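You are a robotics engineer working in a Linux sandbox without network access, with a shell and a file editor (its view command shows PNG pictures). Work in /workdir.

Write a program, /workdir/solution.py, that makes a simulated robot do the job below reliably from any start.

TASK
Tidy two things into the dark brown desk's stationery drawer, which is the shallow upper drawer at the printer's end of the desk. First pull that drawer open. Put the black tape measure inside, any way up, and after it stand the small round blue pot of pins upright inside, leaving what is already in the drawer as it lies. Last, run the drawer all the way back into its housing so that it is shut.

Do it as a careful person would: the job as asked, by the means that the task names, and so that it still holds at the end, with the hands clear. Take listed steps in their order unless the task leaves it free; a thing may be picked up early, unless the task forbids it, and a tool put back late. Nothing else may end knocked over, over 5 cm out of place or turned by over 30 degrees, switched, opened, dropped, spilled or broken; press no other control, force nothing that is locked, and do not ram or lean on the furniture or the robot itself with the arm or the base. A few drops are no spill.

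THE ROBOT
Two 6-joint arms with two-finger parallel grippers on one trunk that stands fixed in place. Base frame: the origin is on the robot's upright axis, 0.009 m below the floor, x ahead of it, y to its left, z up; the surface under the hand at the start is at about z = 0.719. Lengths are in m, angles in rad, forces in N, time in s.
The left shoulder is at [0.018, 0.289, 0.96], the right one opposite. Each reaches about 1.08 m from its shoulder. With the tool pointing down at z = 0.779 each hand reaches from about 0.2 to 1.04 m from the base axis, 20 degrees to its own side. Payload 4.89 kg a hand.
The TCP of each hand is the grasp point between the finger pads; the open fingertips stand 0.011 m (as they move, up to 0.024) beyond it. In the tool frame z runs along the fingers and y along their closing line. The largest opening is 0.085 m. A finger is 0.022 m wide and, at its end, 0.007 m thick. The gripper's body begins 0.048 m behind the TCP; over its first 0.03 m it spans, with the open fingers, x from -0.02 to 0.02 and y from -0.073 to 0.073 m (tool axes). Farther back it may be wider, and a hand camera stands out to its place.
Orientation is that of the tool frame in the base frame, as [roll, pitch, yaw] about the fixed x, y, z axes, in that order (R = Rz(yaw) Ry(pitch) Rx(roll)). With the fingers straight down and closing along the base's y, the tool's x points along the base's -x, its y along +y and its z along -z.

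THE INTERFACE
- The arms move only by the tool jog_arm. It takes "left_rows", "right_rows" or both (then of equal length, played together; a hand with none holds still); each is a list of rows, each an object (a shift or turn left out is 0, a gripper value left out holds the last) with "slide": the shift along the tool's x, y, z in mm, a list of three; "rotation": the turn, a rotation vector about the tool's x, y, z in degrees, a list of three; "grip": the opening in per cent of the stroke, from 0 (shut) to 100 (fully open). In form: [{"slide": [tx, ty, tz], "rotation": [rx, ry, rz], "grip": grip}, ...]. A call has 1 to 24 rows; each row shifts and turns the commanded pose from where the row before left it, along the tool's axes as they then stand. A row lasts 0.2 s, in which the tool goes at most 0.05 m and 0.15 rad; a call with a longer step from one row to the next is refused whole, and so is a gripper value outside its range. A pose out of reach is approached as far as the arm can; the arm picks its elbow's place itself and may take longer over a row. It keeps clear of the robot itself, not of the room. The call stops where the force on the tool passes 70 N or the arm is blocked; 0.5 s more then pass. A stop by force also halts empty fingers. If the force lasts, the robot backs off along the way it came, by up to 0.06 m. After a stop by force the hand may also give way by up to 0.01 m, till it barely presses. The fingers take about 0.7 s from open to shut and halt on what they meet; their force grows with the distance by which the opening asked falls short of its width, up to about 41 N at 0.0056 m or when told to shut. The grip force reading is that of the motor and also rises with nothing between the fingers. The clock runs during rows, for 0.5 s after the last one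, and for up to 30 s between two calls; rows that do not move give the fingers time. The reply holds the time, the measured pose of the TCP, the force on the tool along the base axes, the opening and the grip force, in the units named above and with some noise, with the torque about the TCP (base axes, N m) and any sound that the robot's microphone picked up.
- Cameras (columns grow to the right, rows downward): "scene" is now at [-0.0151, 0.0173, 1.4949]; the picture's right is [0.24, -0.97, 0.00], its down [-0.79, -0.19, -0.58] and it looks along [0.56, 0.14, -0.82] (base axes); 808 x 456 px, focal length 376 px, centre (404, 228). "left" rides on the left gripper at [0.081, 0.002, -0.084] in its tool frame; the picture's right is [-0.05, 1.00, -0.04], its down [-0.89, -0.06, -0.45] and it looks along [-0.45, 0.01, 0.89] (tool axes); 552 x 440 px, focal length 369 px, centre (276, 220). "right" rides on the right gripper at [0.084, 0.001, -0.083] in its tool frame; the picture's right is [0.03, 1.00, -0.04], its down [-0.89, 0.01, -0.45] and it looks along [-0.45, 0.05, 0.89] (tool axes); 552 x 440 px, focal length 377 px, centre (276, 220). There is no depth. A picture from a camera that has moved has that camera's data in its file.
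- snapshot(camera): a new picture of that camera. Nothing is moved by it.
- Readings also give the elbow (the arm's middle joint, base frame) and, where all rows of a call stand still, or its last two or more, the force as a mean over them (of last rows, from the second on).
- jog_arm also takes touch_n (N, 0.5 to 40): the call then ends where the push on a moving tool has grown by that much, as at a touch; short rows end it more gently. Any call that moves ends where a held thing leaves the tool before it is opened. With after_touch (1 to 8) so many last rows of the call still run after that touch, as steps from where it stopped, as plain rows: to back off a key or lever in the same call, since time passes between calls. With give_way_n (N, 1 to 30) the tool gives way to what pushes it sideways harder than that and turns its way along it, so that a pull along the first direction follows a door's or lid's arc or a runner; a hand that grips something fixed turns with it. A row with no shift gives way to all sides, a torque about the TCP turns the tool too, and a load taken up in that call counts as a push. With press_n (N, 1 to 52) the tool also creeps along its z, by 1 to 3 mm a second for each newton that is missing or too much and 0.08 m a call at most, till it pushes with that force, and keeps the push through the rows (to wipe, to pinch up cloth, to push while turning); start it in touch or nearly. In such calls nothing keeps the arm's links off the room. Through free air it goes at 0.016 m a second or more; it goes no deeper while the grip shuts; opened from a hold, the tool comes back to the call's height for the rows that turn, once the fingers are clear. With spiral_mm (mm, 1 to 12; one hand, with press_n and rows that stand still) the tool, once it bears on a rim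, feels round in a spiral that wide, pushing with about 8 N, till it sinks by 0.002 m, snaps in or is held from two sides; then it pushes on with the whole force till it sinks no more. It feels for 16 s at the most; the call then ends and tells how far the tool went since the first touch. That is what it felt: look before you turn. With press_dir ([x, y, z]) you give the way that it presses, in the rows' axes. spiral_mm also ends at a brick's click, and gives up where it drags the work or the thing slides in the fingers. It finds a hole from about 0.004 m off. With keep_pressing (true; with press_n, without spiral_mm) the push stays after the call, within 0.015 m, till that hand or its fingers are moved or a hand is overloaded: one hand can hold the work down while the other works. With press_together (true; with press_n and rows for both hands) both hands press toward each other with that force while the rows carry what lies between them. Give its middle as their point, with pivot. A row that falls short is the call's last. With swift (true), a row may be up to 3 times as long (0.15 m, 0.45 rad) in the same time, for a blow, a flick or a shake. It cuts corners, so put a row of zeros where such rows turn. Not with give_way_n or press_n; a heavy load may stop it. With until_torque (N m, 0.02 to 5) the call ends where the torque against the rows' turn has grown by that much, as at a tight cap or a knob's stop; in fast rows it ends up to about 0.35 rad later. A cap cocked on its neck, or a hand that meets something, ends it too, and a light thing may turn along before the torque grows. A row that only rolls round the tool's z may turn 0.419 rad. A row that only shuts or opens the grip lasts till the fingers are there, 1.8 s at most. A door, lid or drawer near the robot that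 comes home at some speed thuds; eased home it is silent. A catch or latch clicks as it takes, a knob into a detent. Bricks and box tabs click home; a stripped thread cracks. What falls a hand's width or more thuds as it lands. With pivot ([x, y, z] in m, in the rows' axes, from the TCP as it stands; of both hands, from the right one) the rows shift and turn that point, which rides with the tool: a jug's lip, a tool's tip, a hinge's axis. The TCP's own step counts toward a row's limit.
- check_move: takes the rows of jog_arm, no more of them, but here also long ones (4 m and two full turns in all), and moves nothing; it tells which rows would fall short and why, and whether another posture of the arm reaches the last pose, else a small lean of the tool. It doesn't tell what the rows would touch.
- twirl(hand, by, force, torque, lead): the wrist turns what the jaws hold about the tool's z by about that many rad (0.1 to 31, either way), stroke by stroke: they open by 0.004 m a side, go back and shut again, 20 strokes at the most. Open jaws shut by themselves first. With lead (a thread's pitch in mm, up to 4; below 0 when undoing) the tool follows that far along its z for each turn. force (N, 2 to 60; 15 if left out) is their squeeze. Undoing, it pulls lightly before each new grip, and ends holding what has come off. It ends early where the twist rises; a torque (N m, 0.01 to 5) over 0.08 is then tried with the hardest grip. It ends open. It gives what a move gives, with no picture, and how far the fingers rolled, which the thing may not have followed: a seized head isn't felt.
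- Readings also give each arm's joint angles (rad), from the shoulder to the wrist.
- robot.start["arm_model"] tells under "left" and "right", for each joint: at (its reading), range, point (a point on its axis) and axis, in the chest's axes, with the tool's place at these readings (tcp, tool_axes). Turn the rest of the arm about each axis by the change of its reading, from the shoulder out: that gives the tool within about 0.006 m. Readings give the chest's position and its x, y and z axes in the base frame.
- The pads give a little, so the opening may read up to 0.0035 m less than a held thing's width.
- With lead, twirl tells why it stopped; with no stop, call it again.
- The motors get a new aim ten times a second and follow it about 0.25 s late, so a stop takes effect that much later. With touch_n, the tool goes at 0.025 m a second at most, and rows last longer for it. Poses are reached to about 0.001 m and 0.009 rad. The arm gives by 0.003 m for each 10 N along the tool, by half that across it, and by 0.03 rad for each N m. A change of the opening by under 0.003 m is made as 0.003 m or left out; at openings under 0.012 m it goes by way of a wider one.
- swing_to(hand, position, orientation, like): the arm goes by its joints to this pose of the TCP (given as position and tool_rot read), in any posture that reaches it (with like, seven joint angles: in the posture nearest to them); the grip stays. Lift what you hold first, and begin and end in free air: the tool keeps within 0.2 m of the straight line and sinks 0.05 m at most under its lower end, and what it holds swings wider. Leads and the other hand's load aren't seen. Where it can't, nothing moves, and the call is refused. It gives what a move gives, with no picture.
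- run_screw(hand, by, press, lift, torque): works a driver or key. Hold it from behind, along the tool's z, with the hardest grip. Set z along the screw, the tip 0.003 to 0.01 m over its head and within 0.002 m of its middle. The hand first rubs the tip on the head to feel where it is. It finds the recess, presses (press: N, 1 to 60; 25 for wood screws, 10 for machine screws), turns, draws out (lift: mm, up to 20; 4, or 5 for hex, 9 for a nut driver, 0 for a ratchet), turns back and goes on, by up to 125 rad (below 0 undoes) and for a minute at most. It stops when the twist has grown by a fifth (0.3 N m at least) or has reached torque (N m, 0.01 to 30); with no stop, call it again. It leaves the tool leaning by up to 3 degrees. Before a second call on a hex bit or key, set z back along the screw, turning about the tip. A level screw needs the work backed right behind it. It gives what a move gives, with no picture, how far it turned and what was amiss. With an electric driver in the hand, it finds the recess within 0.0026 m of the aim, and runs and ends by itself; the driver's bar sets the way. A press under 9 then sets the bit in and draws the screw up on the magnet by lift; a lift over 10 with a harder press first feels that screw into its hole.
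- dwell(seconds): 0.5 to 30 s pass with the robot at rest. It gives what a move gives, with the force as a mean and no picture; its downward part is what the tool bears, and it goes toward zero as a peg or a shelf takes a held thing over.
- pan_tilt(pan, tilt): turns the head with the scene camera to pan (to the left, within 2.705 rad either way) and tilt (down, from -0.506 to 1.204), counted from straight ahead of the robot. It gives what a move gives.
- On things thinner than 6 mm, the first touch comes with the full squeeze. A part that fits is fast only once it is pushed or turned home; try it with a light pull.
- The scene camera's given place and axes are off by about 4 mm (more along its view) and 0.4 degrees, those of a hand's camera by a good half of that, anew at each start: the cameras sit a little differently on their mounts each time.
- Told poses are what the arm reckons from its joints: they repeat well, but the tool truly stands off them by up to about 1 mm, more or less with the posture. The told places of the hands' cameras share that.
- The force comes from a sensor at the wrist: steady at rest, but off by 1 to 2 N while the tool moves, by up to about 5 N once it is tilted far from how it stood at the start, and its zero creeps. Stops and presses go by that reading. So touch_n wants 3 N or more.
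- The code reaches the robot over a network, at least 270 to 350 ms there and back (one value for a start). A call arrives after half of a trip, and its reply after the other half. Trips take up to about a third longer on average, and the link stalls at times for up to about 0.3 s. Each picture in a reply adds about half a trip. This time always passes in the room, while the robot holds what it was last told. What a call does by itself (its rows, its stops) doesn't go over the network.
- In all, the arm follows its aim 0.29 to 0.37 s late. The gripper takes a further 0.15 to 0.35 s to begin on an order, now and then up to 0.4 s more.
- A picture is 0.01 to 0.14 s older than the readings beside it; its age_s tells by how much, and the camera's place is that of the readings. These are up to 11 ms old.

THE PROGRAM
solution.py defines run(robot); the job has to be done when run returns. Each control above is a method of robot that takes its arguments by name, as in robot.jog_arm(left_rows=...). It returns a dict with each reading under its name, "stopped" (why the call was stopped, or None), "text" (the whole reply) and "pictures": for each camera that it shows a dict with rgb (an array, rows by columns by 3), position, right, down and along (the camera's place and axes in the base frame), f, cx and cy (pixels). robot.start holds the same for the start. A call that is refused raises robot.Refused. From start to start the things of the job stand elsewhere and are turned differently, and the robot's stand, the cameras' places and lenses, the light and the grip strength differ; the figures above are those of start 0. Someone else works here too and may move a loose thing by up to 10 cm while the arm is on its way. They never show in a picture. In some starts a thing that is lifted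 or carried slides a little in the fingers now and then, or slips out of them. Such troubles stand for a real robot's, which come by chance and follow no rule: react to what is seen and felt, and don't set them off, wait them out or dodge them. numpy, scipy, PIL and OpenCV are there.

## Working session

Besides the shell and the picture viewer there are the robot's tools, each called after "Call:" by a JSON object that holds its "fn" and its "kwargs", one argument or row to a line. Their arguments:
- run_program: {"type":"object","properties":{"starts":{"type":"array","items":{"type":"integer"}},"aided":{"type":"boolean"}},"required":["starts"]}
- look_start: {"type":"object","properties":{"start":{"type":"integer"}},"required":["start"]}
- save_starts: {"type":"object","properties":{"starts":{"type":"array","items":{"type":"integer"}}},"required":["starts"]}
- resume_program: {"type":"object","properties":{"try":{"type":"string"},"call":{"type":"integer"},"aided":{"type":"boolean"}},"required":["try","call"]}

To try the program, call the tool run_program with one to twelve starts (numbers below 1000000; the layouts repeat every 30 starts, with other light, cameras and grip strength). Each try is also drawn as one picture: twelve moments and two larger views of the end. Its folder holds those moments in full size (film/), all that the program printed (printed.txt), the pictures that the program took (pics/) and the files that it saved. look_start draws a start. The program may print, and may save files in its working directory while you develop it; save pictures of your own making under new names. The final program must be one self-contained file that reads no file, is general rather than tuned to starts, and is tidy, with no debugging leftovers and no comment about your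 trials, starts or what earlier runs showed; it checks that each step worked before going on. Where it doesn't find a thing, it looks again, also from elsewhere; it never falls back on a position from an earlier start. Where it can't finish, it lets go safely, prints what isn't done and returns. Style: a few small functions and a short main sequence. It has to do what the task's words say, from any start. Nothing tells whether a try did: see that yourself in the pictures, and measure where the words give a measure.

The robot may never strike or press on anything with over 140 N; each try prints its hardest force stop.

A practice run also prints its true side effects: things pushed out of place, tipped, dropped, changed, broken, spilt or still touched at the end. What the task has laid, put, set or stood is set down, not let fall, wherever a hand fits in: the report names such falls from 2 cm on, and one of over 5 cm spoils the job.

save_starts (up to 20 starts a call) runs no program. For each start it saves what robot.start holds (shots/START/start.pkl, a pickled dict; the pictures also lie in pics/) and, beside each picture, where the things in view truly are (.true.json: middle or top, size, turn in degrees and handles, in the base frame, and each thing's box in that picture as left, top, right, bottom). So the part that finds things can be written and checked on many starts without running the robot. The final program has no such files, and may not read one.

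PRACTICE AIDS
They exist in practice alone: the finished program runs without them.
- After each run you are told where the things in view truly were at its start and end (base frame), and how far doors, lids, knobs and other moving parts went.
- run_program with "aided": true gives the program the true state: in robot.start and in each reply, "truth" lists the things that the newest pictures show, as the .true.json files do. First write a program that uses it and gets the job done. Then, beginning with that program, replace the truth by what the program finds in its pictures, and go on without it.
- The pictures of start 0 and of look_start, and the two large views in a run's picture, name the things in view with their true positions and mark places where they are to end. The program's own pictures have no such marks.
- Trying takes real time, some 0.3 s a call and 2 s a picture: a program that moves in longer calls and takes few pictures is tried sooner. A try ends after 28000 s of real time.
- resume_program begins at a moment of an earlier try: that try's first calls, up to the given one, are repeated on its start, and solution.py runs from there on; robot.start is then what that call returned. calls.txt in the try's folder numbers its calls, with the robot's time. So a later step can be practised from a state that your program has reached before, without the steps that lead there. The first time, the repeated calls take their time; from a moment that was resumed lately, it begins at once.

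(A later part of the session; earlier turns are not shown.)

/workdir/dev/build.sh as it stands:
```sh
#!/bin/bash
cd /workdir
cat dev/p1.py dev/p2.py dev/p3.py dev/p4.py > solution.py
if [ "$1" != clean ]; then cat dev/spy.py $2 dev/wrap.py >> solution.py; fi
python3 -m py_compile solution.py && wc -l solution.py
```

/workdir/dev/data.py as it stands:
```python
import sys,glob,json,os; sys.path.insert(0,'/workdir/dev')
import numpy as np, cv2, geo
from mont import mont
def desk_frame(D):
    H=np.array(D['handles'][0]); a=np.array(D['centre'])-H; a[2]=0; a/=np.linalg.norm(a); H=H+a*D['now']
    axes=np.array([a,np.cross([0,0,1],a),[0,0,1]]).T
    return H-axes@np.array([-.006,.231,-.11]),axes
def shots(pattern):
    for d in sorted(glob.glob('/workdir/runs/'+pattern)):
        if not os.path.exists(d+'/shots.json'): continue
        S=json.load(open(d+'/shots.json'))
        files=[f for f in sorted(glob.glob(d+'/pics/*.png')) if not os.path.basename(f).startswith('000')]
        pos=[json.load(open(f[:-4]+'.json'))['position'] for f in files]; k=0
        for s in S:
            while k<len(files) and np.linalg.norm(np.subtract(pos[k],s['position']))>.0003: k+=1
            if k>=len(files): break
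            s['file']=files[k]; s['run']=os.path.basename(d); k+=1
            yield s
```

```bash
cd /workdir && cat dev/p2.py
```

```text
# ---------------------------------------------------------------- finding the desk

def rough_corner(pictures, radius, turn):
    """Match the desk's plan to the wood in view, within a radius and turn of the working frame."""
    cell, size = 0.02, 171
    span = cell * (np.arange(size) - size // 2)
    levels = []
    for height in (0.0, -0.4):
        seen = np.ma.masked_invalid([p.sample(p.warmth, grid(span, span, [height]), np.nan) for p in pictures])
        levels.append(np.clip((seen.mean(0).filled(np.nan).reshape(size, size) - 0.56) / 0.2, -1, 1))
    top, solid = np.nan_to_num(levels[0]), np.nan_to_num(np.fmin(*levels))
    x, y = np.meshgrid(cell * np.arange(-7.5, 22), cell * np.arange(-7.5, 65), indexing="ij")
    on_desk = (x > 0) & (y > 0)
    plans = 0.6 * on_desk, -1.0 * ~on_desk * (y < 0.9)
    near = np.linalg.norm(grid(span, span), axis=1).reshape(size, size) < radius
    matches = []
    for degrees in np.arange(-turn, turn, 3.0):
        warp = cv2.getRotationMatrix2D((size // 2, size // 2), -degrees, 1)
        match = near * sum(cv2.filter2D(cv2.warpAffine(level, warp, (size, size)), -1, plan, anchor=(8, 8))
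                           for level, plan in zip((top, solid), plans))
        best, yaw = np.array(np.unravel_index(np.argmax(match), match.shape)), np.radians(degrees)
        matches.append((match.max(), *about_z(yaw)[:2, :2] @ (span[best] - cell / 2), yaw))
    return np.array(max(matches)[1:])


def exact_corner(picture):
    """Fit the two edges of the desk top, seen from above; returns (x, y, yaw) and a score up to 1."""
    front, end = np.linspace(0.01, 0.36, 50), np.linspace(0.01, 0.26, 36)

    def contrast(corner, margin):
        sides = [np.vstack([grid([offset], front, [0]), grid(end, [offset], [0])])
                 for offset in margin * np.array([0.3, 0.6, 1, -0.3, -0.6, -1])]
        wood = picture.sample(picture.wood, sides @ about_z(corner[2]).T + [*corner[:2], 0])
        return (wood[:3].mean() - wood[3:].mean()) / 2

    def settle(corner):
        for margin in (0.12, 0.04, 0.012, 0.004):
            corner, score = climb(lambda c: contrast(c, margin), corner, margin * np.array([0.5, 0.5, 2]))
        return corner, score

    return max(map(settle, (np.zeros(3), rough_corner([picture], 0.3, 36))), key=lambda fit: fit[1])


def find_desk(body):
    """Lay the working frame on the desk's corner."""
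    first = body.robot.start["pictures"]
    pictures = [Picture(first["scene"], body.arms)] + [Picture(first[arm.name], [arm]) for arm in body.arms]
    body.park()
    pictures += [arm.look() for arm in body.arms]
    for pan in (0.0, -0.7, 0.7):
        pictures.append(body.look_round(pan))
        x, y, yaw = rough_corner(pictures, 1.0, 180)
        body.frame.move(np.array([x, y, 0]), yaw)
        for _ in range(3):
            pictures.append(body.look_down_at((0.1, 0.14, 0), 0.48))
            (x, y, yaw), score = exact_corner(pictures[-1])
            if score < 0.3:
                break
            body.frame.move(np.array([x, y, 0]), yaw)
            if score > 0.6 and np.hypot(x, y) < 0.04:
                return
    raise Failed("the desk was not found")


# ---------------------------------------------------------------- the drawer

class Drawer:
    """The open drawer: the arm that works it, that arm's grip on it, its walls and its contents."""

    def __init__(self, arm, grip):
        self.arm, self.grip, self.contents = arm, grip, []
        front, (right, left) = DRAWER_FRONT + grip[0] - HANDLE[0], DRAWER_SIDES
        self.inside = Surface(DRAWER_FLOOR, np.array([front, right]), np.array([0.03, left]), 0.025, -0.15)
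        self.middle = (self.inside.low + self.inside.high) / 2
        self.boxes = FURNITURE + [((front - 0.065, right, -0.2), (front, left, -0.06)),
                                  ((front, right - 0.03, -0.2), (0, right, -0.07)),
                                  ((front, left, -0.2), (0, left + 0.03, -0.07)),
                                  ((front, right, -0.2), (0, left, DRAWER_FLOOR))]


def fit_bar(pictures, near):
    """Where the pictures show a chrome bar near a place, and a score up to 1. One picture gives no height."""
    bar = grid([0], np.outer([-1, 1], np.linspace(0.014, BAR_LENGTH / 2 - 0.002, 6)).ravel(), [0])
    ends = grid([0], np.outer([-1, 1], BAR_LENGTH / 2 + np.array([0.002, 0.005])).ravel(), [0])

    def likeness(middles):
        scores = []
        for picture in pictures:
            across = unit(np.cross(near - picture.eye, [0, 1, 0]))
            on = np.vstack([bar + d * across for d in (-0.003, -0.001, 0.001, 0.003)])
            beside = np.vstack([bar + d * across for d in (-0.007, 0.007)] + [ends] * 4)
            wood_on, wood_beside = (picture.sample(picture.wood, middles[..., None, :] + points).mean(-1)
                                    for points in (on, beside))
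            scores.append((wood_beside - wood_on) / 2)
        return np.mean(scores, 0)

    free = np.array([1, 1, len(pictures) > 1])
    middles = near + free * grid(np.arange(-0.06, 0.03, 0.003), *[np.arange(-0.024, 0.025, 0.003)] * 2)
    return climb(likeness, middles[np.argmax(likeness(middles))], 0.002 * free)


def find_bar(arm, near, views=((0.36, 0.45), (0.22, 1.2))):
    """Sight the upper drawer's handle from the front, from each (distance, slant)."""
    for aside in (0.0, -0.2, 0.15):
        pictures = []
        for distance, slant in views:
            arm.move(view(near, distance, aside, slant))
            pictures.append(arm.look())
        bar, score = fit_bar(pictures, near)
        if score > 0.5:
            return bar
    raise Failed("the drawer's handle was not found")


def bar_grip(bar):
    """The pose that pinches the handle: leant under the desk's edge at first, more upright as the drawer comes out."""
    return np.r_[bar + [-0.001, 0, 0.001], 0, 0.5 + 0.8 * (bar[0] - HANDLE[0])]


def drawn_out(travel):
    return bar_grip(HANDLE - [travel, 0, 0])


def holds_bar(arm):
    return abs(arm.reading("gripper_width") - BAR_LENGTH) < 0.005


def take_bar(arm, grip):
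    """Come down over the handle and pinch it by its ends, trying beside the aim if that misses."""
    for x, y in ((0, 0), (-0.003, 0.005), (-0.003, -0.005), (0.006, 0)):
        aim = shifted(grip, x, y)
        arm.move(shifted(aim, x=-0.015, z=0.025))
        if arm.move(aim, touch_n=5):
            arm.grip(0)
            if holds_bar(arm):
                return True
            arm.grip(STROKE)
    return False


def release_bar(arm):
    arm.grip(STROKE)
    arm.move(shifted(arm.pose, x=-0.012, z=0.035))


def run_drawer(arm, grip, travel):
    """Take the handle and run the drawer till it stands that far out, sighting the handle anew if it is lost."""
    for _ in range(4):
        if take_bar(arm, grip):
            arm.move(np.where([1, 0, 0, 0, 1], drawn_out(travel), arm.pose), speed=0.12, give_way_n=6)
            if holds_bar(arm):
                return
        release_bar(arm)
        grip = bar_grip(find_bar(arm, np.r_[arm.pose[0] + 0.045, HANDLE[1:]], [(0.25, 0.7)]))
    raise Failed("the drawer's handle could not be held")


def longest_pull(arm):
    """How far an arm can draw the drawer out and still lift its hand away."""
    travels = np.linspace(0.03, DRAWER_TRAVEL, 58)
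    way = np.array([drawn_out(travel + 0.012) for travel in travels])
    return travels[np.minimum.accumulate(arm.room_to_rise(way, FURNITURE)) > 0.005].max(initial=0)


def open_drawer(body):
    """Pull the drawer out with the arm that can draw it farthest, and see what lies in it."""
    arm = body.use(max(body.arms, key=longest_pull))
    bar = find_bar(arm, HANDLE)
    body.frame.move((bar - HANDLE) * [0, 1, 1])
    run_drawer(arm, bar_grip(np.r_[bar[0], HANDLE[1:]]), longest_pull(arm))
    drawer = Drawer(arm, arm.pose)
    release_bar(arm)
    if drawer.grip[0] > -0.25:
        raise Failed("the drawer did not open")
    for aside in (-0.07, 0.07):
        picture = body.look_down_at((*drawer.middle + [0.03, aside], DRAWER_FLOOR), 0.27)
        drawer.contents.append(clutter(picture, drawer.inside))
    return drawer


def shut_drawer(body, drawer):
    """Push the drawer back by its handle, ease it home till it bears on its stop, and see that it stays."""
    arm, grip = body.use(drawer.arm), bar_grip(np.r_[drawer.grip[:2] + [0.005, 0], HANDLE[2]])
    arm.travel(above(grip))
    for _ in range(3):
        run_drawer(arm, grip, 0.016)
        drag = -arm.force[0]
        for _ in range(45):
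            if not arm.move(shifted(arm.pose, x=0.001)) or -arm.force[0] > drag + 11:
                break
        release_bar(arm)
        bar = find_bar(arm, HANDLE)
        if bar[0] > HANDLE[0] - 0.01:
            arm.rise()
            return
        grip = bar_grip(bar)
    raise Failed("the drawer did not go all the way in")
```

```bash
cd /workdir && cat dev/p3.py
```

```text
# ---------------------------------------------------------------- finding the things

def rings(*levels):
    """Points round an upright axis, for each (radius, height)."""
    return np.array([(r * np.cos(a), r * np.sin(a), z) for r, z in levels for a in YAWS])


def on_side(points, height):
    """An upright shape laid over with its top toward x and its axis at a height."""
    return points[:, ::-1] + [-0.019, 0, height]


def placed(points, place, level):
    return points @ about_z(place[2]).T + [*place[:2], level]


CASE = rings((0.024, -0.001), (0.034, 0.004), (0.034, 0.034), (0.024, 0.039))
STANDING_CASE = np.vstack([on_side(CASE, 0.034)[:, [1, 0, 2]], grid([-0.033, 0.033], [-0.015, 0.015], [0.002])])
JAR = [("blue", rings((0.02, 0.0), (0.02, 0.01))), ("label", rings((0.02, 0.01), (0.02, 0.022))),
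       ("blue", rings((0.02, 0.022), (0.02, 0.031), (0.0125, 0.037))),
       ("white", rings((0.0125, 0.037), (0.0125, 0.045)))]

TAPE = Thing("tape measure", 0.04, [
    Lie([("dark", STANDING_CASE)], 0.033,
        [(half + off, 0.035 + 0.05 * abs(off), 0) for half in (0, np.pi) for off in (-0.4, -0.2, 0, 0.2, 0.4)]
        + [(half + off, 0.07 + 0.03 * abs(off), 0) for half in (-np.pi / 2, np.pi / 2) for off in (-0.12, 0, 0.12)]),
    Lie([("dark", CASE)], 0.021, [(yaw, 0.07, 0) for yaw in YAWS])])
POT = Thing("pot of pins", 0.021, [
    Lie(JAR, 0.022, [(yaw, 0.04, 0) for yaw in YAWS]),
    Lie([(colour, on_side(points, 0.02)) for colour, points in JAR], 0.022,
        [(0, 0.04, np.pi / 2), (np.pi, 0.04, -np.pi / 2)])])


def surface_pixels(picture, surface):
    """Where each pixel's ray meets a surface's level, and whether that is on the surface."""
    ground = picture.on_level(np.dstack(np.indices(picture.wood.shape)[::-1]), surface.level)[..., :2]
    return ground, np.all((ground > surface.low) & (ground < surface.high), -1)


def colours(picture, on_surface, black):
    """How well each pixel suits the colours of the things, from -1 to 1."""
    plain = -picture.wood
    blue = np.nan_to_num(np.clip((-picture.warmth - 0.17) / 0.2, 0, 1))
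    bright = np.clip((picture.light - np.median(picture.light[on_surface]) - black) / 0.2, 0, 1)
    layers = {"dark": np.minimum(plain, 1 - 2 * np.maximum(blue, bright)),
              "blue": np.minimum(plain, 1.3 * blue - 0.3),
              "label": np.minimum(0.5 + 0.5 * plain, 1 - 2 * blue),
              "white": np.minimum(plain, 0.6 + 0.4 * bright - 1.6 * blue)}
    return {name: np.where(on_surface | (blue > 0), layer, layer.clip(max=0.3)) for name, layer in layers.items()}


def paint(canvas, pixels, value):
    """Fill the outline of a convex shape."""
    return cv2.fillConvexPoly(canvas, cv2.convexHull(np.int32(16 * pixels.clip(-4000, 4000))), value, shift=4)


def fit_lie(picture, layers, lie, pixel, level):
    """Fit a thing, lying one way, to the colours round a pixel; returns a score up to 1 and (x, y, yaw)."""
    middle = picture.on_level(pixel, level + lie.grip_height)
    size = 0.09 * picture.focal / np.linalg.norm(middle - picture.eye)
    zoom = 80 / size
    crops = [cv2.warpAffine(layers[colour], zoom * np.c_[np.eye(2), size - pixel], (160, 160))
             for colour, _ in lie.parts]

    def drawn(place):
        canvas = np.zeros((160, 160), np.uint8)
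        for index, (_, points) in enumerate(lie.parts, 1):
            paint(canvas, zoom * (picture.project(placed(points, place, level)) + size - pixel), index)
        return canvas

    def gain(place):
        parts = drawn(place)
        return sum(crop[parts == index].sum() for index, crop in enumerate(crops, 1))

    guesses = sorted(grid(middle[:1], middle[1:2], YAWS), key=gain)[-4:]
    place, best = max((climb(gain, guess, [0.006, 0.006, 0.15]) for guess in guesses), key=lambda fit: fit[1])
    away = ndimage.distance_transform_edt(drawn(place) == 0)
    return (best / max(np.sum(away == 0), 1) - crops[0][(away > 2) & (away < 8)].mean()) / 2, place


def spot(picture, thing, surface, least):
    """The best sighting of a thing on a surface, if its score is over the least. The hutch is left alone."""
    on_surface = surface_pixels(picture, surface)[1]
    if not on_surface.any():
        return None
    layers = colours(picture, on_surface, surface.black)
    mask = ndimage.binary_opening((layers[thing.lies[0].parts[0][0]] > 0.6) & on_surface)
    _, _, stats, middles = cv2.connectedComponentsWithStats(np.uint8(ndimage.binary_closing(mask, iterations=4)))
    fits = [(*fit_lie(picture, layers, lie, middles[blob], surface.level), lie)
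            for blob in 1 + np.argsort(-stats[1:, 4])[:6] if stats[blob, 4] > 60 for lie in thing.lies]
    fits = [(score, place, lie) for score, place, lie in fits if score > least and place[0] < HUTCH_FRONT]
    if not fits:
        return None
    score, place, lie = max(fits, key=lambda fit: fit[0] + 0.03 * (fit[2] is thing.lies[0]))
    outline = picture.project(placed(np.vstack([points for _, points in lie.parts]), place, surface.level))
    own = paint(np.zeros(mask.shape, np.uint8), outline, 1) > 0
    return Sighting(score, lie, place, surface, clutter(picture, surface, own))


def clutter(picture, surface, apart=False):
    """What else lies on a surface. Glare on the polished desk is told from things by its soft edge."""
    ground, on_surface = surface_pixels(picture, surface)
    if surface is DESK:
        mask = (picture.wood < 0) & (ndimage.morphological_gradient(picture.wood, 5) > 1.3)
    else:
        mask = picture.warmth < 0.5 * np.nanmedian(picture.warmth[on_surface])
        mask |= picture.redness > np.median(picture.redness[on_surface]) + 0.15
        mask |= ndimage.black_tophat(picture.light, 11) > 0.55
    apart = ndimage.binary_dilation(np.isnan(picture.warmth) | apart, iterations=12)
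    blobs = ndimage.label(ndimage.binary_fill_holes(mask & on_surface) & ~apart, np.ones((3, 3)))[0]
    mask = (blobs > 0) & (np.bincount(blobs.ravel())[blobs] > 25)
    return cKDTree(np.unique(np.round(ground[mask] / 0.003), axis=0) * 0.003), surface.level + surface.clutter_height


def search(body, thing, drawer, last=None):
    """Look for a thing where it last was, over the desk and in the drawer, and make sure of it from close by."""
    places = [(0.22, 0.24), (0.22, 0.55), drawer.middle, (0.33, 0.12), (0.1, 0.4), (0.3, 0.75)]
    for height in (0.45, 0.34):
        for place in places if last is None else [last[:2], *places]:
            surface = DESK if place[0] > 0 else drawer.inside
            picture = body.look_down_at((*place, surface.level), height if surface is DESK else 0.28)
            seen = spot(picture, thing, surface, 0.5)
            seen = seen and spot(body.look_down_at((*seen.place[:2], surface.level), 0.28), thing, surface, 0.62)
            if seen:
                return seen
    raise Failed(f"the {thing.name} was not found")
```

```bash
cd /workdir && cat dev/p4.py; cat dev/t_plan.py dev/wrap.py dev/spy.py dev/rep.py
```

```text
# ---------------------------------------------------------------- moving the things

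def gripping(points, yaws, lean):
    """Poses that have given points between the pads, just beyond the tool's centre point."""
    poses = np.array([[*point, yaw, lean] for point in points for yaw in yaws])
    poses[:, :3] -= 0.008 * tool_axes(poses)[..., 2]
    return poses


def opening_for(width):
    return min(width + 0.028, STROKE)


def shortfall(room, wanted=0.012):
    """The cost of having less room than wanted; endless where there is next to none."""
    return np.where(room > 0.002, 300 * np.maximum(wanted - room, 0), np.inf)


def free_spots(thing, drawer):
    """The places on the drawer's floor with most room round the thing, and that room."""
    spots = grid(*map(np.arange, drawer.inside.low, drawer.inside.high, (0.015, 0.015)), [DRAWER_FLOOR + 0.02])
    walls = [(low, high) for low, high in drawer.boxes if high[2] > DRAWER_FLOOR]
    room = gap(spots, walls, drawer.contents) - thing.radius
    best = np.argsort(-room)[:40]
    return spots[best, :2], room[best]


def carrying_way(pick, place):
    """From above one pose to above another, keeping over the desk or the drawer."""
    middle = (pick + place) / 2
    if pick[0] > 0:
        middle[:2] = max(middle[0], 0.05), place[1]
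    return above(np.array([pick, middle, place]))


def plans(arm, thing, seen, drawer):
    """Ever better ways for an arm to take a thing and stand it in the drawer."""
    spots, margins = free_spots(thing, drawer)
    height, (x, y, yaw), best = seen.lie.grip_height, seen.place, np.inf
    for lean in sorted(np.arange(-1.1, 0.81, 0.1), key=abs):
        for width, righting in {grip[1:] for grip in seen.lie.grips}:
            turns = [yaw + grip[0] for grip in seen.lie.grips if grip[1:] == (width, righting)]
            picks = arm.unwound(gripping([(x, y, seen.surface.level + height)], turns, lean))
            pick_cost = shortfall(arm.room_to_rise(picks, drawer.boxes, [seen.clutter], opening_for(width)))
            pick_cost += abs(lean) + 30 * width + 0.1 * np.abs(picks[:, 3:] - arm.pose[3:]).sum(1) + 0.5 * arm.parked
            if pick_cost.min() >= best:
                continue
            places = arm.unwound(gripping(np.c_[spots, [DRAWER_FLOOR + height] * len(spots)], YAWS, lean + righting))
            place_cost = shortfall(arm.room_to_rise(places, drawer.boxes, drawer.contents, opening_for(width)))
            place_cost += np.repeat(shortfall(margins, 0.025) / 3, len(YAWS))
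            cost = pick_cost[:, None] + place_cost + 0.1 * np.abs(picks[:, None, 3] - places[:, 3])
            for i, j in zip(*np.unravel_index(np.argsort(cost, axis=None)[:60:3], cost.shape)):
                way = carrying_way(picks[i], places[j])
                if cost[i, j] < best and arm.room_on_way(way[:-1], way[1:]).min() > 0:
                    best = cost[i, j]
                    yield Plan(best, arm, width, picks[i], places[j])


def holding(arm):
    return 0.015 < arm.reading("gripper_width") < STROKE - 0.004


def take(arm, pick, width):
    """Come down round a thing and grip it; returns whether it lies between the pads as it should."""
    arm.grip(opening_for(width))
    if arm.move(pick, touch_n=5) and 0.027 < arm.grip(0) < width + 0.008:
        return True
    withdraw(arm, width)
    return False


def withdraw(arm, width):
    arm.grip(opening_for(width))
    arm.move(shifted(arm.pose, z=0.06), speed=0.08)
    arm.rise()
    arm.grip(STROKE)


def carry(arm, pick, place, width):
    """Bring a held thing to its place and lower it till it bears; returns whether it got there in the hand."""
    for pose in (*carrying_way(pick, place), shifted(place, z=0.035)):
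        if holding(arm) and not arm.move(pose, speed=0.15) and holding(arm):
            raise Failed("the way to the drawer is blocked")
    arrived = holding(arm) and not arm.move(shifted(place, z=-0.02), speed=0.019, touch_n=5) and holding(arm)
    withdraw(arm, width)
    return arrived


def unmoved(one, other):
    return other is not None and np.linalg.norm(one.place[:2] - other.place[:2]) < 0.012


def stands_inside(seen):
    return seen.surface is not DESK and not any(righting for _, _, righting in seen.lie.grips)


def put_away(body, thing, drawer):
    """Move a thing into the drawer, over again if it was moved or slipped, till it is seen to stand there."""
    before, seen = None, search(body, thing, drawer)
    for _ in range(12):
        ways = [plan for arm in body.arms for plan in plans(arm, thing, seen, drawer)]
        if not ways:
            break
        _, arm, width, pick, place = min(ways, key=lambda plan: plan.cost)
        set_down = (body.use(arm).travel(above(pick))
                    and (unmoved(seen, spot(arm.look(), thing, seen.surface, 0.5)) or unmoved(seen, before))
                    and take(arm, pick, width) and carry(arm, pick, place, width))
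        before, seen = seen, search(body, thing, drawer, arm.pose)
        if seen.surface is not DESK:
            drawer.contents.append(seen.clutter)
        if set_down and stands_inside(seen):
            break
    if not stands_inside(seen):
        raise Failed(f"the {thing.name} could not be put in the drawer")
    low, high = seen.place[:2] - thing.radius, seen.place[:2] + thing.radius
    drawer.boxes.append(((*low, DRAWER_FLOOR), (*high, DRAWER_FLOOR + 0.07)))


def let_go(body):
    """Lower whatever a hand still holds till it bears, open the hands and draw them clear."""
    for arm in body.arms:
        if holding(arm):
            arm.move(shifted(arm.pose, z=-0.3), speed=0.025, touch_n=4)
        arm.grip(STROKE)
        arm.rise()


def run(robot):
    body = Body(robot)
    to_do = ["open the drawer", "put the tape measure in", "stand the pot of pins in", "shut the drawer"]
    try:
        find_desk(body)
        drawer = open_drawer(body)
        to_do.pop(0)
        for thing in (TAPE, POT):
            put_away(body, thing, drawer)
            to_do.pop(0)
        shut_drawer(body, drawer)
        print("Done: both things are in the drawer, and it is shut.")
    except (Failed, robot.Refused) as trouble:
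        print(f"Stopped, as {trouble}. Not done: {', '.join(to_do)}.")
        let_go(body)
import sys,time; sys.path.insert(0,'dev')
from t_corner import *
exec(open('dev/p3.py').read()+open('dev/p4.py').read())
np.set_printoptions(precision=2)
S=[s for s in shots('008_start32') if s['tag']=='drawer'][0]
F0=Frame(); F0.origin,F0.axes=desk_frame(S['truth']['desk right top drawer']); now=S['truth']['desk right top drawer']['now']
C0=clutter(handpic(S['file'],F0),Drawer(None,bar_grip(HANDLE)-[now,0,0,0,0]).inside)
def disc(c,r): return rings((r,0),(r/2,0))[:,:2]+c[:2]
starts=[int(a) for a in sys.argv[1:]] or sorted(map(int,os.listdir('shots')))
for s in starts:
    r,F,A=mk(s); T=geo.truth(s); F.origin,F.axes=desk_frame(T['desk right top drawer'])
    travels=np.linspace(0.03,DRAWER_TRAVEL,58); way=bar_grip(HANDLE)-np.outer(travels,[1,0,0,0,0])
    reach={a:longest_pull(a) for a in A}
    arm=max(A,key=reach.get); D=Drawer(arm,bar_grip(HANDLE)-[reach[arm]-.012,0,0,0,0])
    for a in A: a.parked=a is not arm
    D.contents=[(cKDTree(C0[0].data+[now-reach[arm]+.012,0]),C0[1])]
    vr=[arm.room(arm.unwound(view(HANDLE,d,0.,sl))[None],FURNITURE)[0] for d,sl in((.36,.45),(.22,1.2))]
    line=f"{s} {arm.name[0]} {reach[arm]:.2f}/{reach[arm.other]:.2f} v{min(vr):.3f}"; 
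    for th,other in((TAPE,POT),(POT,None)):
        if th.name not in T: line+=' ?'; continue
        t=T[th.name]; c=F.from_base(t['centre']); yaw=np.radians(t['yaw'])-np.arctan2(F.axes[1,0],F.axes[0,0])
        pts=[grid(np.arange(.43,.5,.01),np.arange(0,1,.01))]+[disc(F.from_base(T[n]['centre']),.025) for n in T if 'spool' in n or 'wire' in n or (other and n==other.name)]
        seen=Sighting(1,th.lies[0],np.r_[c[:2],yaw],DESK,(cKDTree(np.vstack(pts)),.055)); t0=time.time()
        W=[p for a in A for p in plans(a,th,seen,D)]
        if not W: line+=f' | NOPLAN {c}'; continue
        p=min(W,key=lambda p:p.cost); line+=f" | {p.arm.name[0]} c{p.cost:.1f} w{p.width} lean{p.pick[4]:.1f} to{p.place[:2]} {time.time()-t0:.0f}s"
        D.boxes.append(((*p.place[:2]-.04,DRAWER_FLOOR),(*p.place[:2]+.04,DRAWER_FLOOR+.07)))
    print(line)


main = run


def run(robot):
    import contextlib, traceback, pickle
    spy = Spy(robot); G = globals(); keep = []; notes = []; B = []
    np.set_printoptions(precision=3, suppress=True, linewidth=200)
    def true_frame():
        D = spy.truth.get('desk right top drawer')
        if not D: return None
        H = np.array(D['handles'][0]); a = np.array(D['centre']) - H; a[2] = 0; a /= np.linalg.norm(a); H = H + a * D['now']
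        axes = np.array([a, np.cross([0, 0, 1], a), [0, 0, 1]]).T
        return H - axes @ np.array([-.006, .231, -.11]), axes
    def hook(name, after):
        f = G[name]
        def g(*a, **k):
            r = f(*a, **k); after(r, *a); return r
        g.__name__ = name; G[name] = g
    def corner(kind):
        def after(r, pics, *a):
            c, sc = (r, 0) if kind == 'rough' else r
            F = (pics[0] if kind == 'rough' else pics).frame; T = true_frame(); e = ''
            if T: d = T[1].T @ F.axes @ about_z(c[2]); e = np.r_[((F.to_base(np.r_[c[:2], 0]) - T[0]) @ T[1]), np.degrees(np.arctan2(d[1, 0], d[0, 0]))]
            print('##', kind, c, round(sc, 2), 'err', e)
        return after
    def on_spot(r, pic, thing, surface, least):
        t = spy.truth.get(thing.name); e = ''
        if t: c = pic.frame.from_base(t['centre']); e = f"true {c} yaw {t['yaw']} tilt {t['tilt']} err {(r.place[:2] - c[:2]) * 1000 if r else ''}"
        print('## spot', thing.name, 'desk' if surface is DESK else 'drawer', r and (round(float(r.score), 2), [l is r.lie for l in thing.lies].index(True), r.place), e)
    hook('rough_corner', corner('rough')); hook('exact_corner', corner('exact')); hook('spot', on_spot)
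    hook('fit_bar', lambda r, *a: print('## bar', (r[0] - HANDLE) * 1000, round(r[1], 2)))
    hook('take', lambda r, arm, *a: (print('## take', r, arm.name, *a), notes.append(f"take:{int(bool(r))}{arm.name[0]}")))
    hook('carry', lambda r, arm, *a: (print('## carry', bool(r), *a), notes.append(f"carry:{int(bool(r))}")))
    init = Picture.__init__
    def pinit(s, data, arms):
        init(s, data, arms)
        keep.append(dict(position=list(data['position']), origin=s.frame.origin, axes=s.frame.axes, arms={a.name: {k: v for k, v in a.state.items() if k.startswith((a.name, 'chest'))} for a in arms}))
    Picture.__init__ = pinit
    with open('log.txt', 'w') as f, contextlib.redirect_stdout(f):
        try: main(spy)
        except Exception: traceback.print_exc(file=f)
    pickle.dump(keep, open('frames.pkl', 'wb'))
    print([l[:150] for l in open('log.txt').read().split('\n') if l[:1].isalpha()][-1], *notes, len(spy.shots), 'pics')


class Spy:
    def __init__(s, robot):
        s._r = robot; s.start = robot.start; s.Refused = robot.Refused; s.truth = {}; s.shots = []; s.tag = ''
        s._take(robot.start)
    def _take(s, rep):
        for t in rep.get('truth') or []: s.truth[t['name']] = t
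    def __getattr__(s, n):
        f = getattr(s._r, n)
        def g(**k):
            import sys
            rep = f(**k); s._take(rep)
            fr = sys._getframe(1); names = []
            while fr and fr.f_code.co_name not in ('run', 'main'):
                if fr.f_code.co_name not in ('jog', 'look', 'g'): names.append(fr.f_code.co_name)
                fr = fr.f_back
            who = '<'.join(names[:3])
            if n == 'snapshot':
                p = rep['pictures'][k['camera']]
                s.shots.append(dict(tag=s.tag, who=who, position=[float(v) for v in p['position']], truth=dict(s.truth)))
                import json; json.dump(s.shots, open('shots.json', 'w'))
                print('  snap', len(s.shots), who, s.tag)
            elif 'right_position' in rep:
                extra = {a: b for a, b in rep.items() if not a.startswith(('left', 'right', 'chest', 'head', 'text', 'time', 'truth', 'pictures', 'stopped'))}
                h = 'left' if 'left_rows' in k else 'right'
                print(f"  {rep['time_s']} {h[0]} {who} {len(k.get(h+'_rows', []))} p{rep[h+'_position']} F{rep[h+'_contact_force']} w{rep[h+'_gripper_width']} g{rep[h+'_grasp_force']}", rep['stopped'] or '', ['stopped '+l for l in rep['text'].split('\n') if 'out of reach' in l] or '', extra or '')
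            return rep
        return g
import sys,glob,re,numpy as np
for d in sorted(glob.glob('/workdir/runs/'+sys.argv[1]+'*'),key=lambda d:(d.split('_start')[0],int(d.split('start')[-1]))):
    L=open(d+'/log.txt').read().split('\n'); out=[]
    n=lambda s:[float(v) for v in re.findall(r'-?\d+\.\d*',s)]
    r=[l for l in L if l.startswith('## rough')][0]; ex=[n(l)[3] for l in L if l.startswith('## exact')]; e0=[n(l)[:3] for l in L if l.startswith('## exact')][0]
    out.append(f"corr{np.round(e0,2)} ex{ex}"); out.append('bar'+str([(round(n(l)[0]),n(l)[-1]) for l in L if l.startswith('## bar')]))
    W=[(n(l.split(' w')[1])[:2],np.linalg.norm(n(l.split('F[')[1])[:3])) for l in L if ' move<run_drawer' in l or (' move<shut_drawer 1 ' in l)]
    if W: out.append(f"w{min(w[0][0] for w in W):.4f} g{max(w[0][1] for w in W):.0f} F{W[0][1]:.0f}/{max(w[1] for w in W):.0f}")
    out.append('tb%d'%sum(' move<take_bar' in l for l in L))
    s=''
    for l in L:
        if l.startswith('## spot'):
            m=re.search(r'(desk|drawer) (None|\((\d\.\d+), (\d))',l); s+=' '+('T' if 'tape' in l else 'P')+('d' if m[1]=='drawer' else '')+(m[3][1:]+('L' if m[4]=='1' else '') if m[3] else '-')
        if l.startswith('## take'): v=n(l); s+=f" [{l.split()[2][0]} {l.split()[3][0]} l{v[-2]} w{v[-1]:.3f}]"
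        if l.startswith('## carry'): s+=f" <{l.split()[2][0]}>"
    print(d.split('/')[-1],*out); print('   ',s)
    for l in L:
        if 'stopped' in l and not('move<carry' in l and 'as much as was asked' in l): print('    !',re.sub(r' +',' ',l)[:230])
    if not L[-2].startswith('Done'): print('    !!',[l for l in L if l[:1].isalpha()][-1])
```

```bash
cd /workdir && dev/build.sh && cat dev/t_corner.py dev/fake.py dev/geo.py | head -120; python3 dev/t_plan.py 33 93 3 63 123 153
```

```text
899 solution.py
import sys,time; sys.path.insert(0,'dev')
from data import *
exec(open('dev/p1.py').read()+open('dev/p2.py').read())
np.set_printoptions(precision=3,suppress=True,linewidth=200)
class R: pass
def mk(s):
    r=R(); r.start=geo.start(s); b=Body(r); return r,b.frame,b.arms
def handpic(file,F):
    """rebuild the arm reading from the camera's place"""
    p=geo.load(file); name='left' if 'left' in file else 'right'
    p0=geo.load(os.path.dirname(file)+f'/000_{name}.png')
    R0=np.diag([-1.,1,-1]); C=lambda q:np.array([q['right'],q['down'],q['along']]).T
    Rt=C(p)@np.linalg.inv(C(p0))@R0
    r,_,_=mk(0); r.start[name+'_position']=p['position']-Rt@CAMERA; r.start[name+'_tool_rot']=Rotation.from_matrix(Rt).as_euler('xyz')
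    return Picture(p,[Arm(r,name,F)])
def err(c,F,o,ax):
    e=(F.to_base(np.r_[c[:2],0])-o)@ax; d=ax.T@F.axes@about_z(c[2]); return np.r_[e[:2],np.degrees(np.arctan2(d[1,0],d[0,0]))]
if __name__=='__main__':
  if 'rough' in sys.argv:
    E=[]
    for s in sorted(map(int,os.listdir('shots'))):
        r,F,A=mk(s); P=r.start['pictures']; t=time.time()
        pics=[Picture(P['scene'],A)]+[Picture(P[a.name],[a]) for a in A]
        o,ax=desk_frame(geo.truth(s)['desk right top drawer'])
        for p in pics: p.warmth=p.warmth-float(sys.argv[2])
        e=err(rough_corner(pics,1.0,180),F,o,ax); E.append(e)
        if abs(e[:2]).max()>.08 or abs(e[2])>7: print(s,e,round(time.time()-t,1))
    print('rough',np.mean(E,0),np.std(E,0),np.abs(E).max(0))
  else:
   for th,w in((.22,.1),(.3,.15),(.4,.15)):
    H={};C=[];B=[];B1=[]
    def hp(f,F):
        p=handpic(f,F); p.wood=np.nan_to_num(np.clip((p.warmth-th)/w,-1,1)); return p
    rng=np.random.default_rng(0)
    for s in shots('00[89]*'):
        o,ax=desk_frame(s['truth']['desk right top drawer']); F=Frame(); F.origin,F.axes=o,ax
        if s['tag'] in('corner1','corner0'):
            F.move(np.r_[rng.normal(0,.05,2),0],rng.normal(0,.1))
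            c,sc=exact_corner(hp(s['file'],F)); C.append([*err(c,F,o,ax)*[1000,1000,1],sc])
        if s['tag']=='handle' and s['run'][:3]=='009':
            H.setdefault(s['run'],[]).append(s['file'])
            if len(H[s['run']])==2:
                b,sc=fit_bar([hp(f,F) for f in H[s['run']]],HANDLE); B.append([*(b-HANDLE)*1000,sc])
                b,sc=fit_bar([hp(f,F) for f in H[s['run']][:1]],HANDLE); B1.append([*(b-HANDLE)*1000,sc])
    for n,v in(('corner',C),('bar',B),('bar1',B1)): print(th,n,np.mean(v,0),np.std(v,0),np.min(v,0),np.max(v,0))
import sys; sys.path.insert(0,'/workdir/dev')
import geo, numpy as np
from tab import truth
class R: pass
def arms(M,s):
    r=R(); r.start=geo.start(s); A=M.Arm(r,'right'); B=M.Arm(r,'left'); A.other,B.other=B,A
    H,a,l=geo.frame(s); yaw=np.arctan2(a[1],a[0])
    M.reframe(A,H-M.about_z(yaw)@np.array([-.006,.231,-.11]),yaw)
    return A,B,yaw
import sys,pickle,json,numpy as np,cv2
sys.path.insert(0,'/workdir/dev')
from tab import truth
from mont import mont
UP=np.array([0,0,1.])
def frame(s):
    T=truth(s);D=T['desk right top drawer'];H=np.array(D['handles'][0]);a=np.array(D['centre'])-H;a[2]=0;a/=np.linalg.norm(a)
    return H,a,np.cross(UP,a)
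def start(s): return pickle.load(open(f'/workdir/shots/{s}/start.pkl','rb'))
def load(f):
    p={k:(np.array(v) if isinstance(v,list) else v) for k,v in json.load(open(f.replace('.png','.json'))).items()}
    p['rgb']=cv2.imread(f)[...,::-1].copy();return p
def proj(p,X):
    d=np.asarray(X)-p['position'];z=d@p['along']
    return np.stack([p['cx']+p['f']*(d@p['right'])/z,p['cy']+p['f']*(d@p['down'])/z],-1)
def ray(p,uv):
    uv=np.asarray(uv,float)
    return p['along']+(uv[...,:1]-p['cx'])/p['f']*p['right']+(uv[...,1:]-p['cy'])/p['f']*p['down']
def warp(p,X):
    uv=proj(p,X).astype(np.float32);return cv2.remap(p['rgb'],uv[...,0],uv[...,1],cv2.INTER_LINEAR)
def tri(obs):
    A=np.zeros((3,3));b=np.zeros(3)
    for p,uv in obs:
        d=ray(p,uv);d/=np.linalg.norm(d);M=np.eye(3)-np.outer(d,d);A+=M;b+=M@p['position']
    return np.linalg.solve(A,b)
33 l 0.28/0.27 v0.056 | NOPLAN [0.31 0.69 0.03] | l c2.4 w0.04 lean0.3 to[-0.05  0.15] 3s
93 r 0.30/0.28 v0.029 | l c3.8 w0.035 lean0.6 to[-0.06  0.15] 6s | l c3.8 w0.04 lean0.3 to[-0.03  0.27] 3s
3 r 0.37/0.37 v0.081 | r c2.2 w0.035 lean0.3 to[-0.06  0.34] 4s | r c1.6 w0.04 lean-0.3 to[-0.14  0.15] 1s
63 r 0.37/0.37 v0.081 | r c2.2 w0.035 lean0.3 to[-0.06  0.34] 4s | r c1.6 w0.04 lean-0.3 to[-0.14  0.15] 1s
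123 r 0.37/0.37 v0.081 | r c2.0 w0.035 lean0.1 to[-0.06  0.33] 6s ?
153 r 0.37/0.37 v0.081 | r c2.2 w0.035 lean0.3 to[-0.06  0.34] 4s | r c1.6 w0.04 lean-0.3 to[-0.14  0.15] 1s
```

Call:
{"fn": "run_program", "kwargs": {
  "starts": [93,75,17,88,23,28],
  "aided": true
}}

```text
start 93: the program ran to its end; ended at 233 s after 88 calls; force stops 0; side effects: none; picture: runs/018_start93/film.png
truly, at the start (base frame, m): desk right top drawer middle [0.9, 0.252, 0.561], slid to 0.0 (shut 0.0, open 0.38); tape measure middle [1.036, 0.695, 0.747], turned -144.0 degrees; pot of pins middle [1.025, 0.401, 0.736], turned -44.0 degrees
truly, at the end (base frame, m): desk right top drawer middle [0.613, 0.284, 0.561], slid to 0.2887 (shut 0.0, open 0.38); tape measure middle [0.597, 0.178, 0.568], turned 144.0 degrees; pot of pins middle [0.636, 0.277, 0.557], turned -49.0 degrees; usb stick middle [0.561, 0.269, 0.539], turned -79.0 degrees; magnifying glass middle [0.705, 0.199, 0.544], turned -101.0 degrees; calculator middle [0.54, 0.394, 0.545], turned -100.0 degrees; eraser middle [0.492, 0.287, 0.541], turned -55.0 degrees; sticky notes middle [0.489, 0.197, 0.54], turned -96.0 degrees; desk right writing slide middle [0.93, 0.248, 0.665], slid to 0.0 (shut 0.0, open 0.3)
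truly, parts that move: desk right top drawer slides from 0 (shut) to 380 (open) mm: 0 at the start, 0 to 288.7 on the way, 288.7 at the end; desk right writing slide slides from 0 (shut) to 300 (open) mm: 0 at the start, 0 to 0 on the way, 0 at the end; desk right file drawer slides from 0 (shut) to 400 (open) mm: 0 at the start, 0 to 0 on the way, 0 at the end; stapler arm turns from 0 (shut) to 9 (open) degrees: -0 at the start, -0 to -0 on the way, -0 at the end; desk lamp head turns from -20 (shut) to 30 (open) degrees: 0.3 at the start, 0.3 to 0.3 on the way, 0.3 at the end
Stopped, as the way to the drawer is blocked. Not done: stand the pot of pins in, shut the drawer. take:1l carry:1 take:0l take:1l 21 pics

start 75: the program ran to its end; ended at 264 s after 127 calls; force stops 0; side effects: none; picture: runs/018_start75/film.png
truly, at the start (base frame, m): desk right top drawer middle [0.79, -0.267, 0.552], slid to 0.0 (shut 0.0, open 0.38); tape measure middle [1.02, -0.037, 0.739], turned 91.0 degrees; pot of pins middle [0.718, -0.337, 0.728], turned -104.0 degrees; copy holder middle [0.944, -0.544, 1.009], turned -134.0 degrees; desk right writing slide middle [0.812, -0.288, 0.656], slid to 0.0 (shut 0.0, open 0.3); office chair seat middle [0.648, 0.585, 0.739], turned to -0.0 degrees (shut 0.0, open 360.0); stapler arm middle [1.029, -0.567, 0.746], turned to -0.0 degrees (shut 0.0, open 9.0); stapler middle [1.031, -0.567, 0.721], turned -164.0 degrees; wire spool middle [0.968, 0.06, 0.73], turned -44.0 degrees
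truly, at the end (base frame, m): desk right top drawer middle [0.79, -0.267, 0.552], slid to 0.0 (shut 0.0, open 0.38); tape measure middle [0.913, -0.253, 0.56], turned 69.0 degrees; pot of pins middle [0.748, -0.326, 0.549], turned -102.0 degrees; sticky notes middle [0.636, -0.272, 0.531], turned -122.0 degrees; desk right writing slide middle [0.812, -0.288, 0.656], slid to 0.0 (shut 0.0, open 0.3); calculator middle [0.808, -0.143, 0.536], turned -130.0 degrees; wire spool middle [0.968, 0.06, 0.73], turned -44.0 degrees
truly, parts that move: desk right top drawer slides from 0 (shut) to 380 (open) mm: 0 at the start, 0 to 365.2 on the way, 0 at the end; desk right writing slide slides from 0 (shut) to 300 (open) mm: 0 at the start, 0 to 0 on the way, 0 at the end; office chair seat turns from 0 (shut) to 360 (open) degrees: -0 at the start, -0 to -0 on the way, -0 at the end; stapler arm turns from 0 (shut) to 9 (open) degrees: -0 at the start, -0 to -0 on the way, -0 at the end; desk right file drawer slides from 0 (shut) to 400 (open) mm: 0 at the start, 0 to 0 on the way, 0 at the end; desk lamp head turns from -20 (shut) to 30 (open) degrees: 0.3 at the start, 0.3 to 0.3 on the way, 0.3 at the end; desk lamp power switch turns from 0 (shut) to 18 (open) degrees: -0 at the start, -0 to -0 on the way, -0 at the end
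Done: both things are in the drawer, and it is shut. take:1r carry:1 take:1r carry:1 29 pics

start 17: the program ran to its end; ended at 189 s after 88 calls; force stops 0; side effects: none; picture: runs/018_start17/film.png
truly, at the start (base frame, m): desk right top drawer middle [0.742, -0.286, 0.563], slid to 0.0 (shut 0.0, open 0.38); tape measure middle [0.9, -0.38, 0.75], turned 96.0 degrees; pot of pins middle [1.037, -0.35, 0.739], turned -175.0 degrees; copy holder middle [0.682, -0.597, 1.02], turned -174.0 degrees; desk right writing slide middle [0.745, -0.316, 0.667], slid to 0.0 (shut 0.0, open 0.3)
truly, at the end (base frame, m): desk right top drawer middle [0.7, 0.081, 0.563], slid to 0.3695 (shut 0.0, open 0.38); tape measure middle [0.84, -0.283, 0.732], turned 97.0 degrees; inside of the desk right top drawer top [0.707, 0.026, 0.537], turned -174.0 degrees; pot of pins middle [1.037, -0.35, 0.739], turned -175.0 degrees; wire spool middle [1.116, -0.39, 0.741], turned -84.0 degrees; felt pen middle [1.086, -0.5, 0.968], turned 68.0 degrees; felt pen middle [1.043, -0.505, 0.966], turned 128.0 degrees; pen cup middle [1.07, -0.539, 0.916], turned -52.0 degrees; felt pen middle [1.112, -0.534, 0.968], turned 7.0 degrees; felt pen middle [1.028, -0.545, 0.968], turned -172.0 degrees; felt pen middle [1.097, -0.574, 0.967], turned -52.0 degrees; felt pen middle [1.054, -0.579, 0.968], turned -112.0 degrees; computer mouse middle [0.978, -0.593, 0.735], turned -175.0 degrees; desk lamp middle [1.277, -0.563, 1.076], turned -174.0 degrees; keyboard middle [1.334, -0.537, 0.729], turned -174.0 degrees; closed laptop middle [1.34, -0.586, 0.805], turned -174.0 degrees
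truly, parts that move: desk right top drawer slides from 0 (shut) to 380 (open) mm: 0 at the start, 0 to 369.5 on the way, 369.5 at the end; desk right writing slide slides from 0 (shut) to 300 (open) mm: 0 at the start, 0 to 0 on the way, 0 at the end; desk right file drawer slides from 0 (shut) to 400 (open) mm: 0 at the start, 0 to 0 on the way, 0 at the end
Stopped, as the tape measure was not found. Not done: put the tape measure in, stand the pot of pins in, shut the drawer. take:1r carry:0 33 pics

start 88: the program ran to its end; ended at 273 s after 120 calls; force stops 0; side effects: none; picture: runs/018_start88/film.png
truly, at the start (base frame, m): desk right top drawer middle [0.743, -0.319, 0.564], slid to 0.0 (shut 0.0, open 0.38); tape measure middle [1.067, -0.329, 0.751], turned 72.0 degrees; pot of pins middle [0.752, -0.173, 0.74], turned 32.0 degrees; copy holder middle [0.672, -0.627, 1.021], turned -176.0 degrees; stapler arm middle [0.725, -0.595, 0.758], turned to -0.0 degrees (shut 0.0, open 9.0); desk right writing slide middle [0.745, -0.349, 0.668], slid to 0.0 (shut 0.0, open 0.3); stapler middle [0.726, -0.596, 0.733], turned 146.0 degrees
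truly, at the end (base frame, m): desk right top drawer middle [0.743, -0.319, 0.564], slid to 0.0007 (shut 0.0, open 0.38); desk right writing slide middle [0.745, -0.349, 0.668], slid to 0.0 (shut 0.0, open 0.3)
truly, parts that move: desk right top drawer slides from 0 (shut) to 380 (open) mm: 0 at the start, 0 to 367.3 on the way, 0.7 at the end; stapler arm turns from 0 (shut) to 9 (open) degrees: -0 at the start, -0 to -0 on the way, -0 at the end; desk right writing slide slides from 0 (shut) to 300 (open) mm: 0 at the start, 0 to 0 on the way, 0 at the end; desk right file drawer slides from 0 (shut) to 400 (open) mm: -0 at the start, -0 to -0 on the way, -0 at the end
Done: both things are in the drawer, and it is shut. take:1r carry:1 take:1r carry:1 24 pics

start 23: the program ran to its end; ended at 258 s after 114 calls; force stops 0; side effects: none; picture: runs/018_start23/film.png
truly, at the start (base frame, m): desk right top drawer middle [0.665, -0.317, 0.55], slid to 0.0 (shut 0.0, open 0.38); tape measure middle [1.078, -0.358, 0.736], turned -29.0 degrees; pot of pins middle [0.862, -0.341, 0.725], turned 125.0 degrees; copy holder middle [0.596, -0.626, 1.007], turned -175.0 degrees; stapler arm middle [0.65, -0.635, 0.744], turned to -0.0 degrees (shut 0.0, open 9.0); stapler middle [0.652, -0.635, 0.719], turned 155.0 degrees; file folder middle [0.773, -0.766, 0.98], turned -175.0 degrees; file folder middle [0.796, -0.764, 0.986], turned -175.0 degrees; file folder middle [0.819, -0.762, 0.985], turned -175.0 degrees; computer mouse middle [0.878, -0.642, 0.722], turned 164.0 degrees; file folder middle [0.842, -0.76, 0.984], turned -175.0 degrees; file folder middle [0.865, -0.758, 0.985], turned -175.0 degrees; file folder middle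 [0.887, -0.756, 0.985], turned -175.0 degrees
truly, at the end (base frame, m): desk right top drawer middle [0.665, -0.317, 0.55], slid to 0.0001 (shut 0.0, open 0.38); tape measure middle [0.678, -0.369, 0.557], turned -40.0 degrees; desk right writing slide middle [0.668, -0.347, 0.654], slid to 0.0 (shut 0.0, open 0.3)
truly, parts that move: desk right top drawer slides from 0 (shut) to 380 (open) mm: 0 at the start, 0 to 365.2 on the way, 0.1 at the end; stapler arm turns from 0 (shut) to 9 (open) degrees: -0 at the start, -0 to -0 on the way, -0 at the end; desk right writing slide slides from 0 (shut) to 300 (open) mm: 0 at the start, 0 to 0 on the way, 0 at the end; desk right file drawer slides from 0 (shut) to 400 (open) mm: 0 at the start, 0 to 0 on the way, 0 at the end; desk lamp head turns from -20 (shut) to 30 (open) degrees: 0.3 at the start, 0.3 to 0.3 on the way, 0.3 at the end
Done: both things are in the drawer, and it is shut. take:1r carry:1 take:1r carry:1 21 pics

start 28: the program ran to its end; ended at 225 s after 110 calls; force stops 0; side effects: none; picture: runs/018_start28/film.png
truly, at the start (base frame, m): desk right top drawer middle [0.795, -0.265, 0.553], slid to 0.0 (shut 0.0, open 0.38); tape measure middle [1.031, -0.042, 0.739], turned 117.0 degrees; pot of pins middle [0.698, -0.155, 0.728], turned 77.0 degrees; copy holder middle [0.962, -0.533, 1.01], turned -131.0 degrees; desk right writing slide middle [0.818, -0.284, 0.657], slid to 0.0 (shut 0.0, open 0.3); stapler arm middle [0.977, -0.472, 0.747], turned to -0.0 degrees (shut 0.0, open 9.0); stapler middle [0.979, -0.472, 0.722], turned -169.0 degrees
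truly, at the end (base frame, m): desk right top drawer middle [0.795, -0.265, 0.553], slid to 0.0002 (shut 0.0, open 0.38); tape measure middle [0.769, -0.321, 0.56], turned 169.0 degrees; pot of pins middle [0.902, -0.257, 0.549], turned 103.0 degrees; desk right writing slide middle [0.818, -0.284, 0.657], slid to 0.0 (shut 0.0, open 0.3); calculator middle [0.809, -0.144, 0.537], turned -131.0 degrees
truly, parts that move: desk right top drawer slides from 0 (shut) to 380 (open) mm: 0 at the start, 0 to 364.3 on the way, 0.2 at the end; desk right writing slide slides from 0 (shut) to 300 (open) mm: 0 at the start, 0 to 0 on the way, 0 at the end; stapler arm turns from 0 (shut) to 9 (open) degrees: -0 at the start, -0 to -0 on the way, -0 at the end; desk right file drawer slides from 0 (shut) to 400 (open) mm: -0 at the start, -0 to -0 on the way, -0 at the end; desk lamp head turns from -20 (shut) to 30 (open) degrees: 0.3 at the start, 0.3 to 0.3 on the way, 0.3 at the end
Done: both things are in the drawer, and it is shut. take:1r carry:1 take:1r carry:1 22 pics
```

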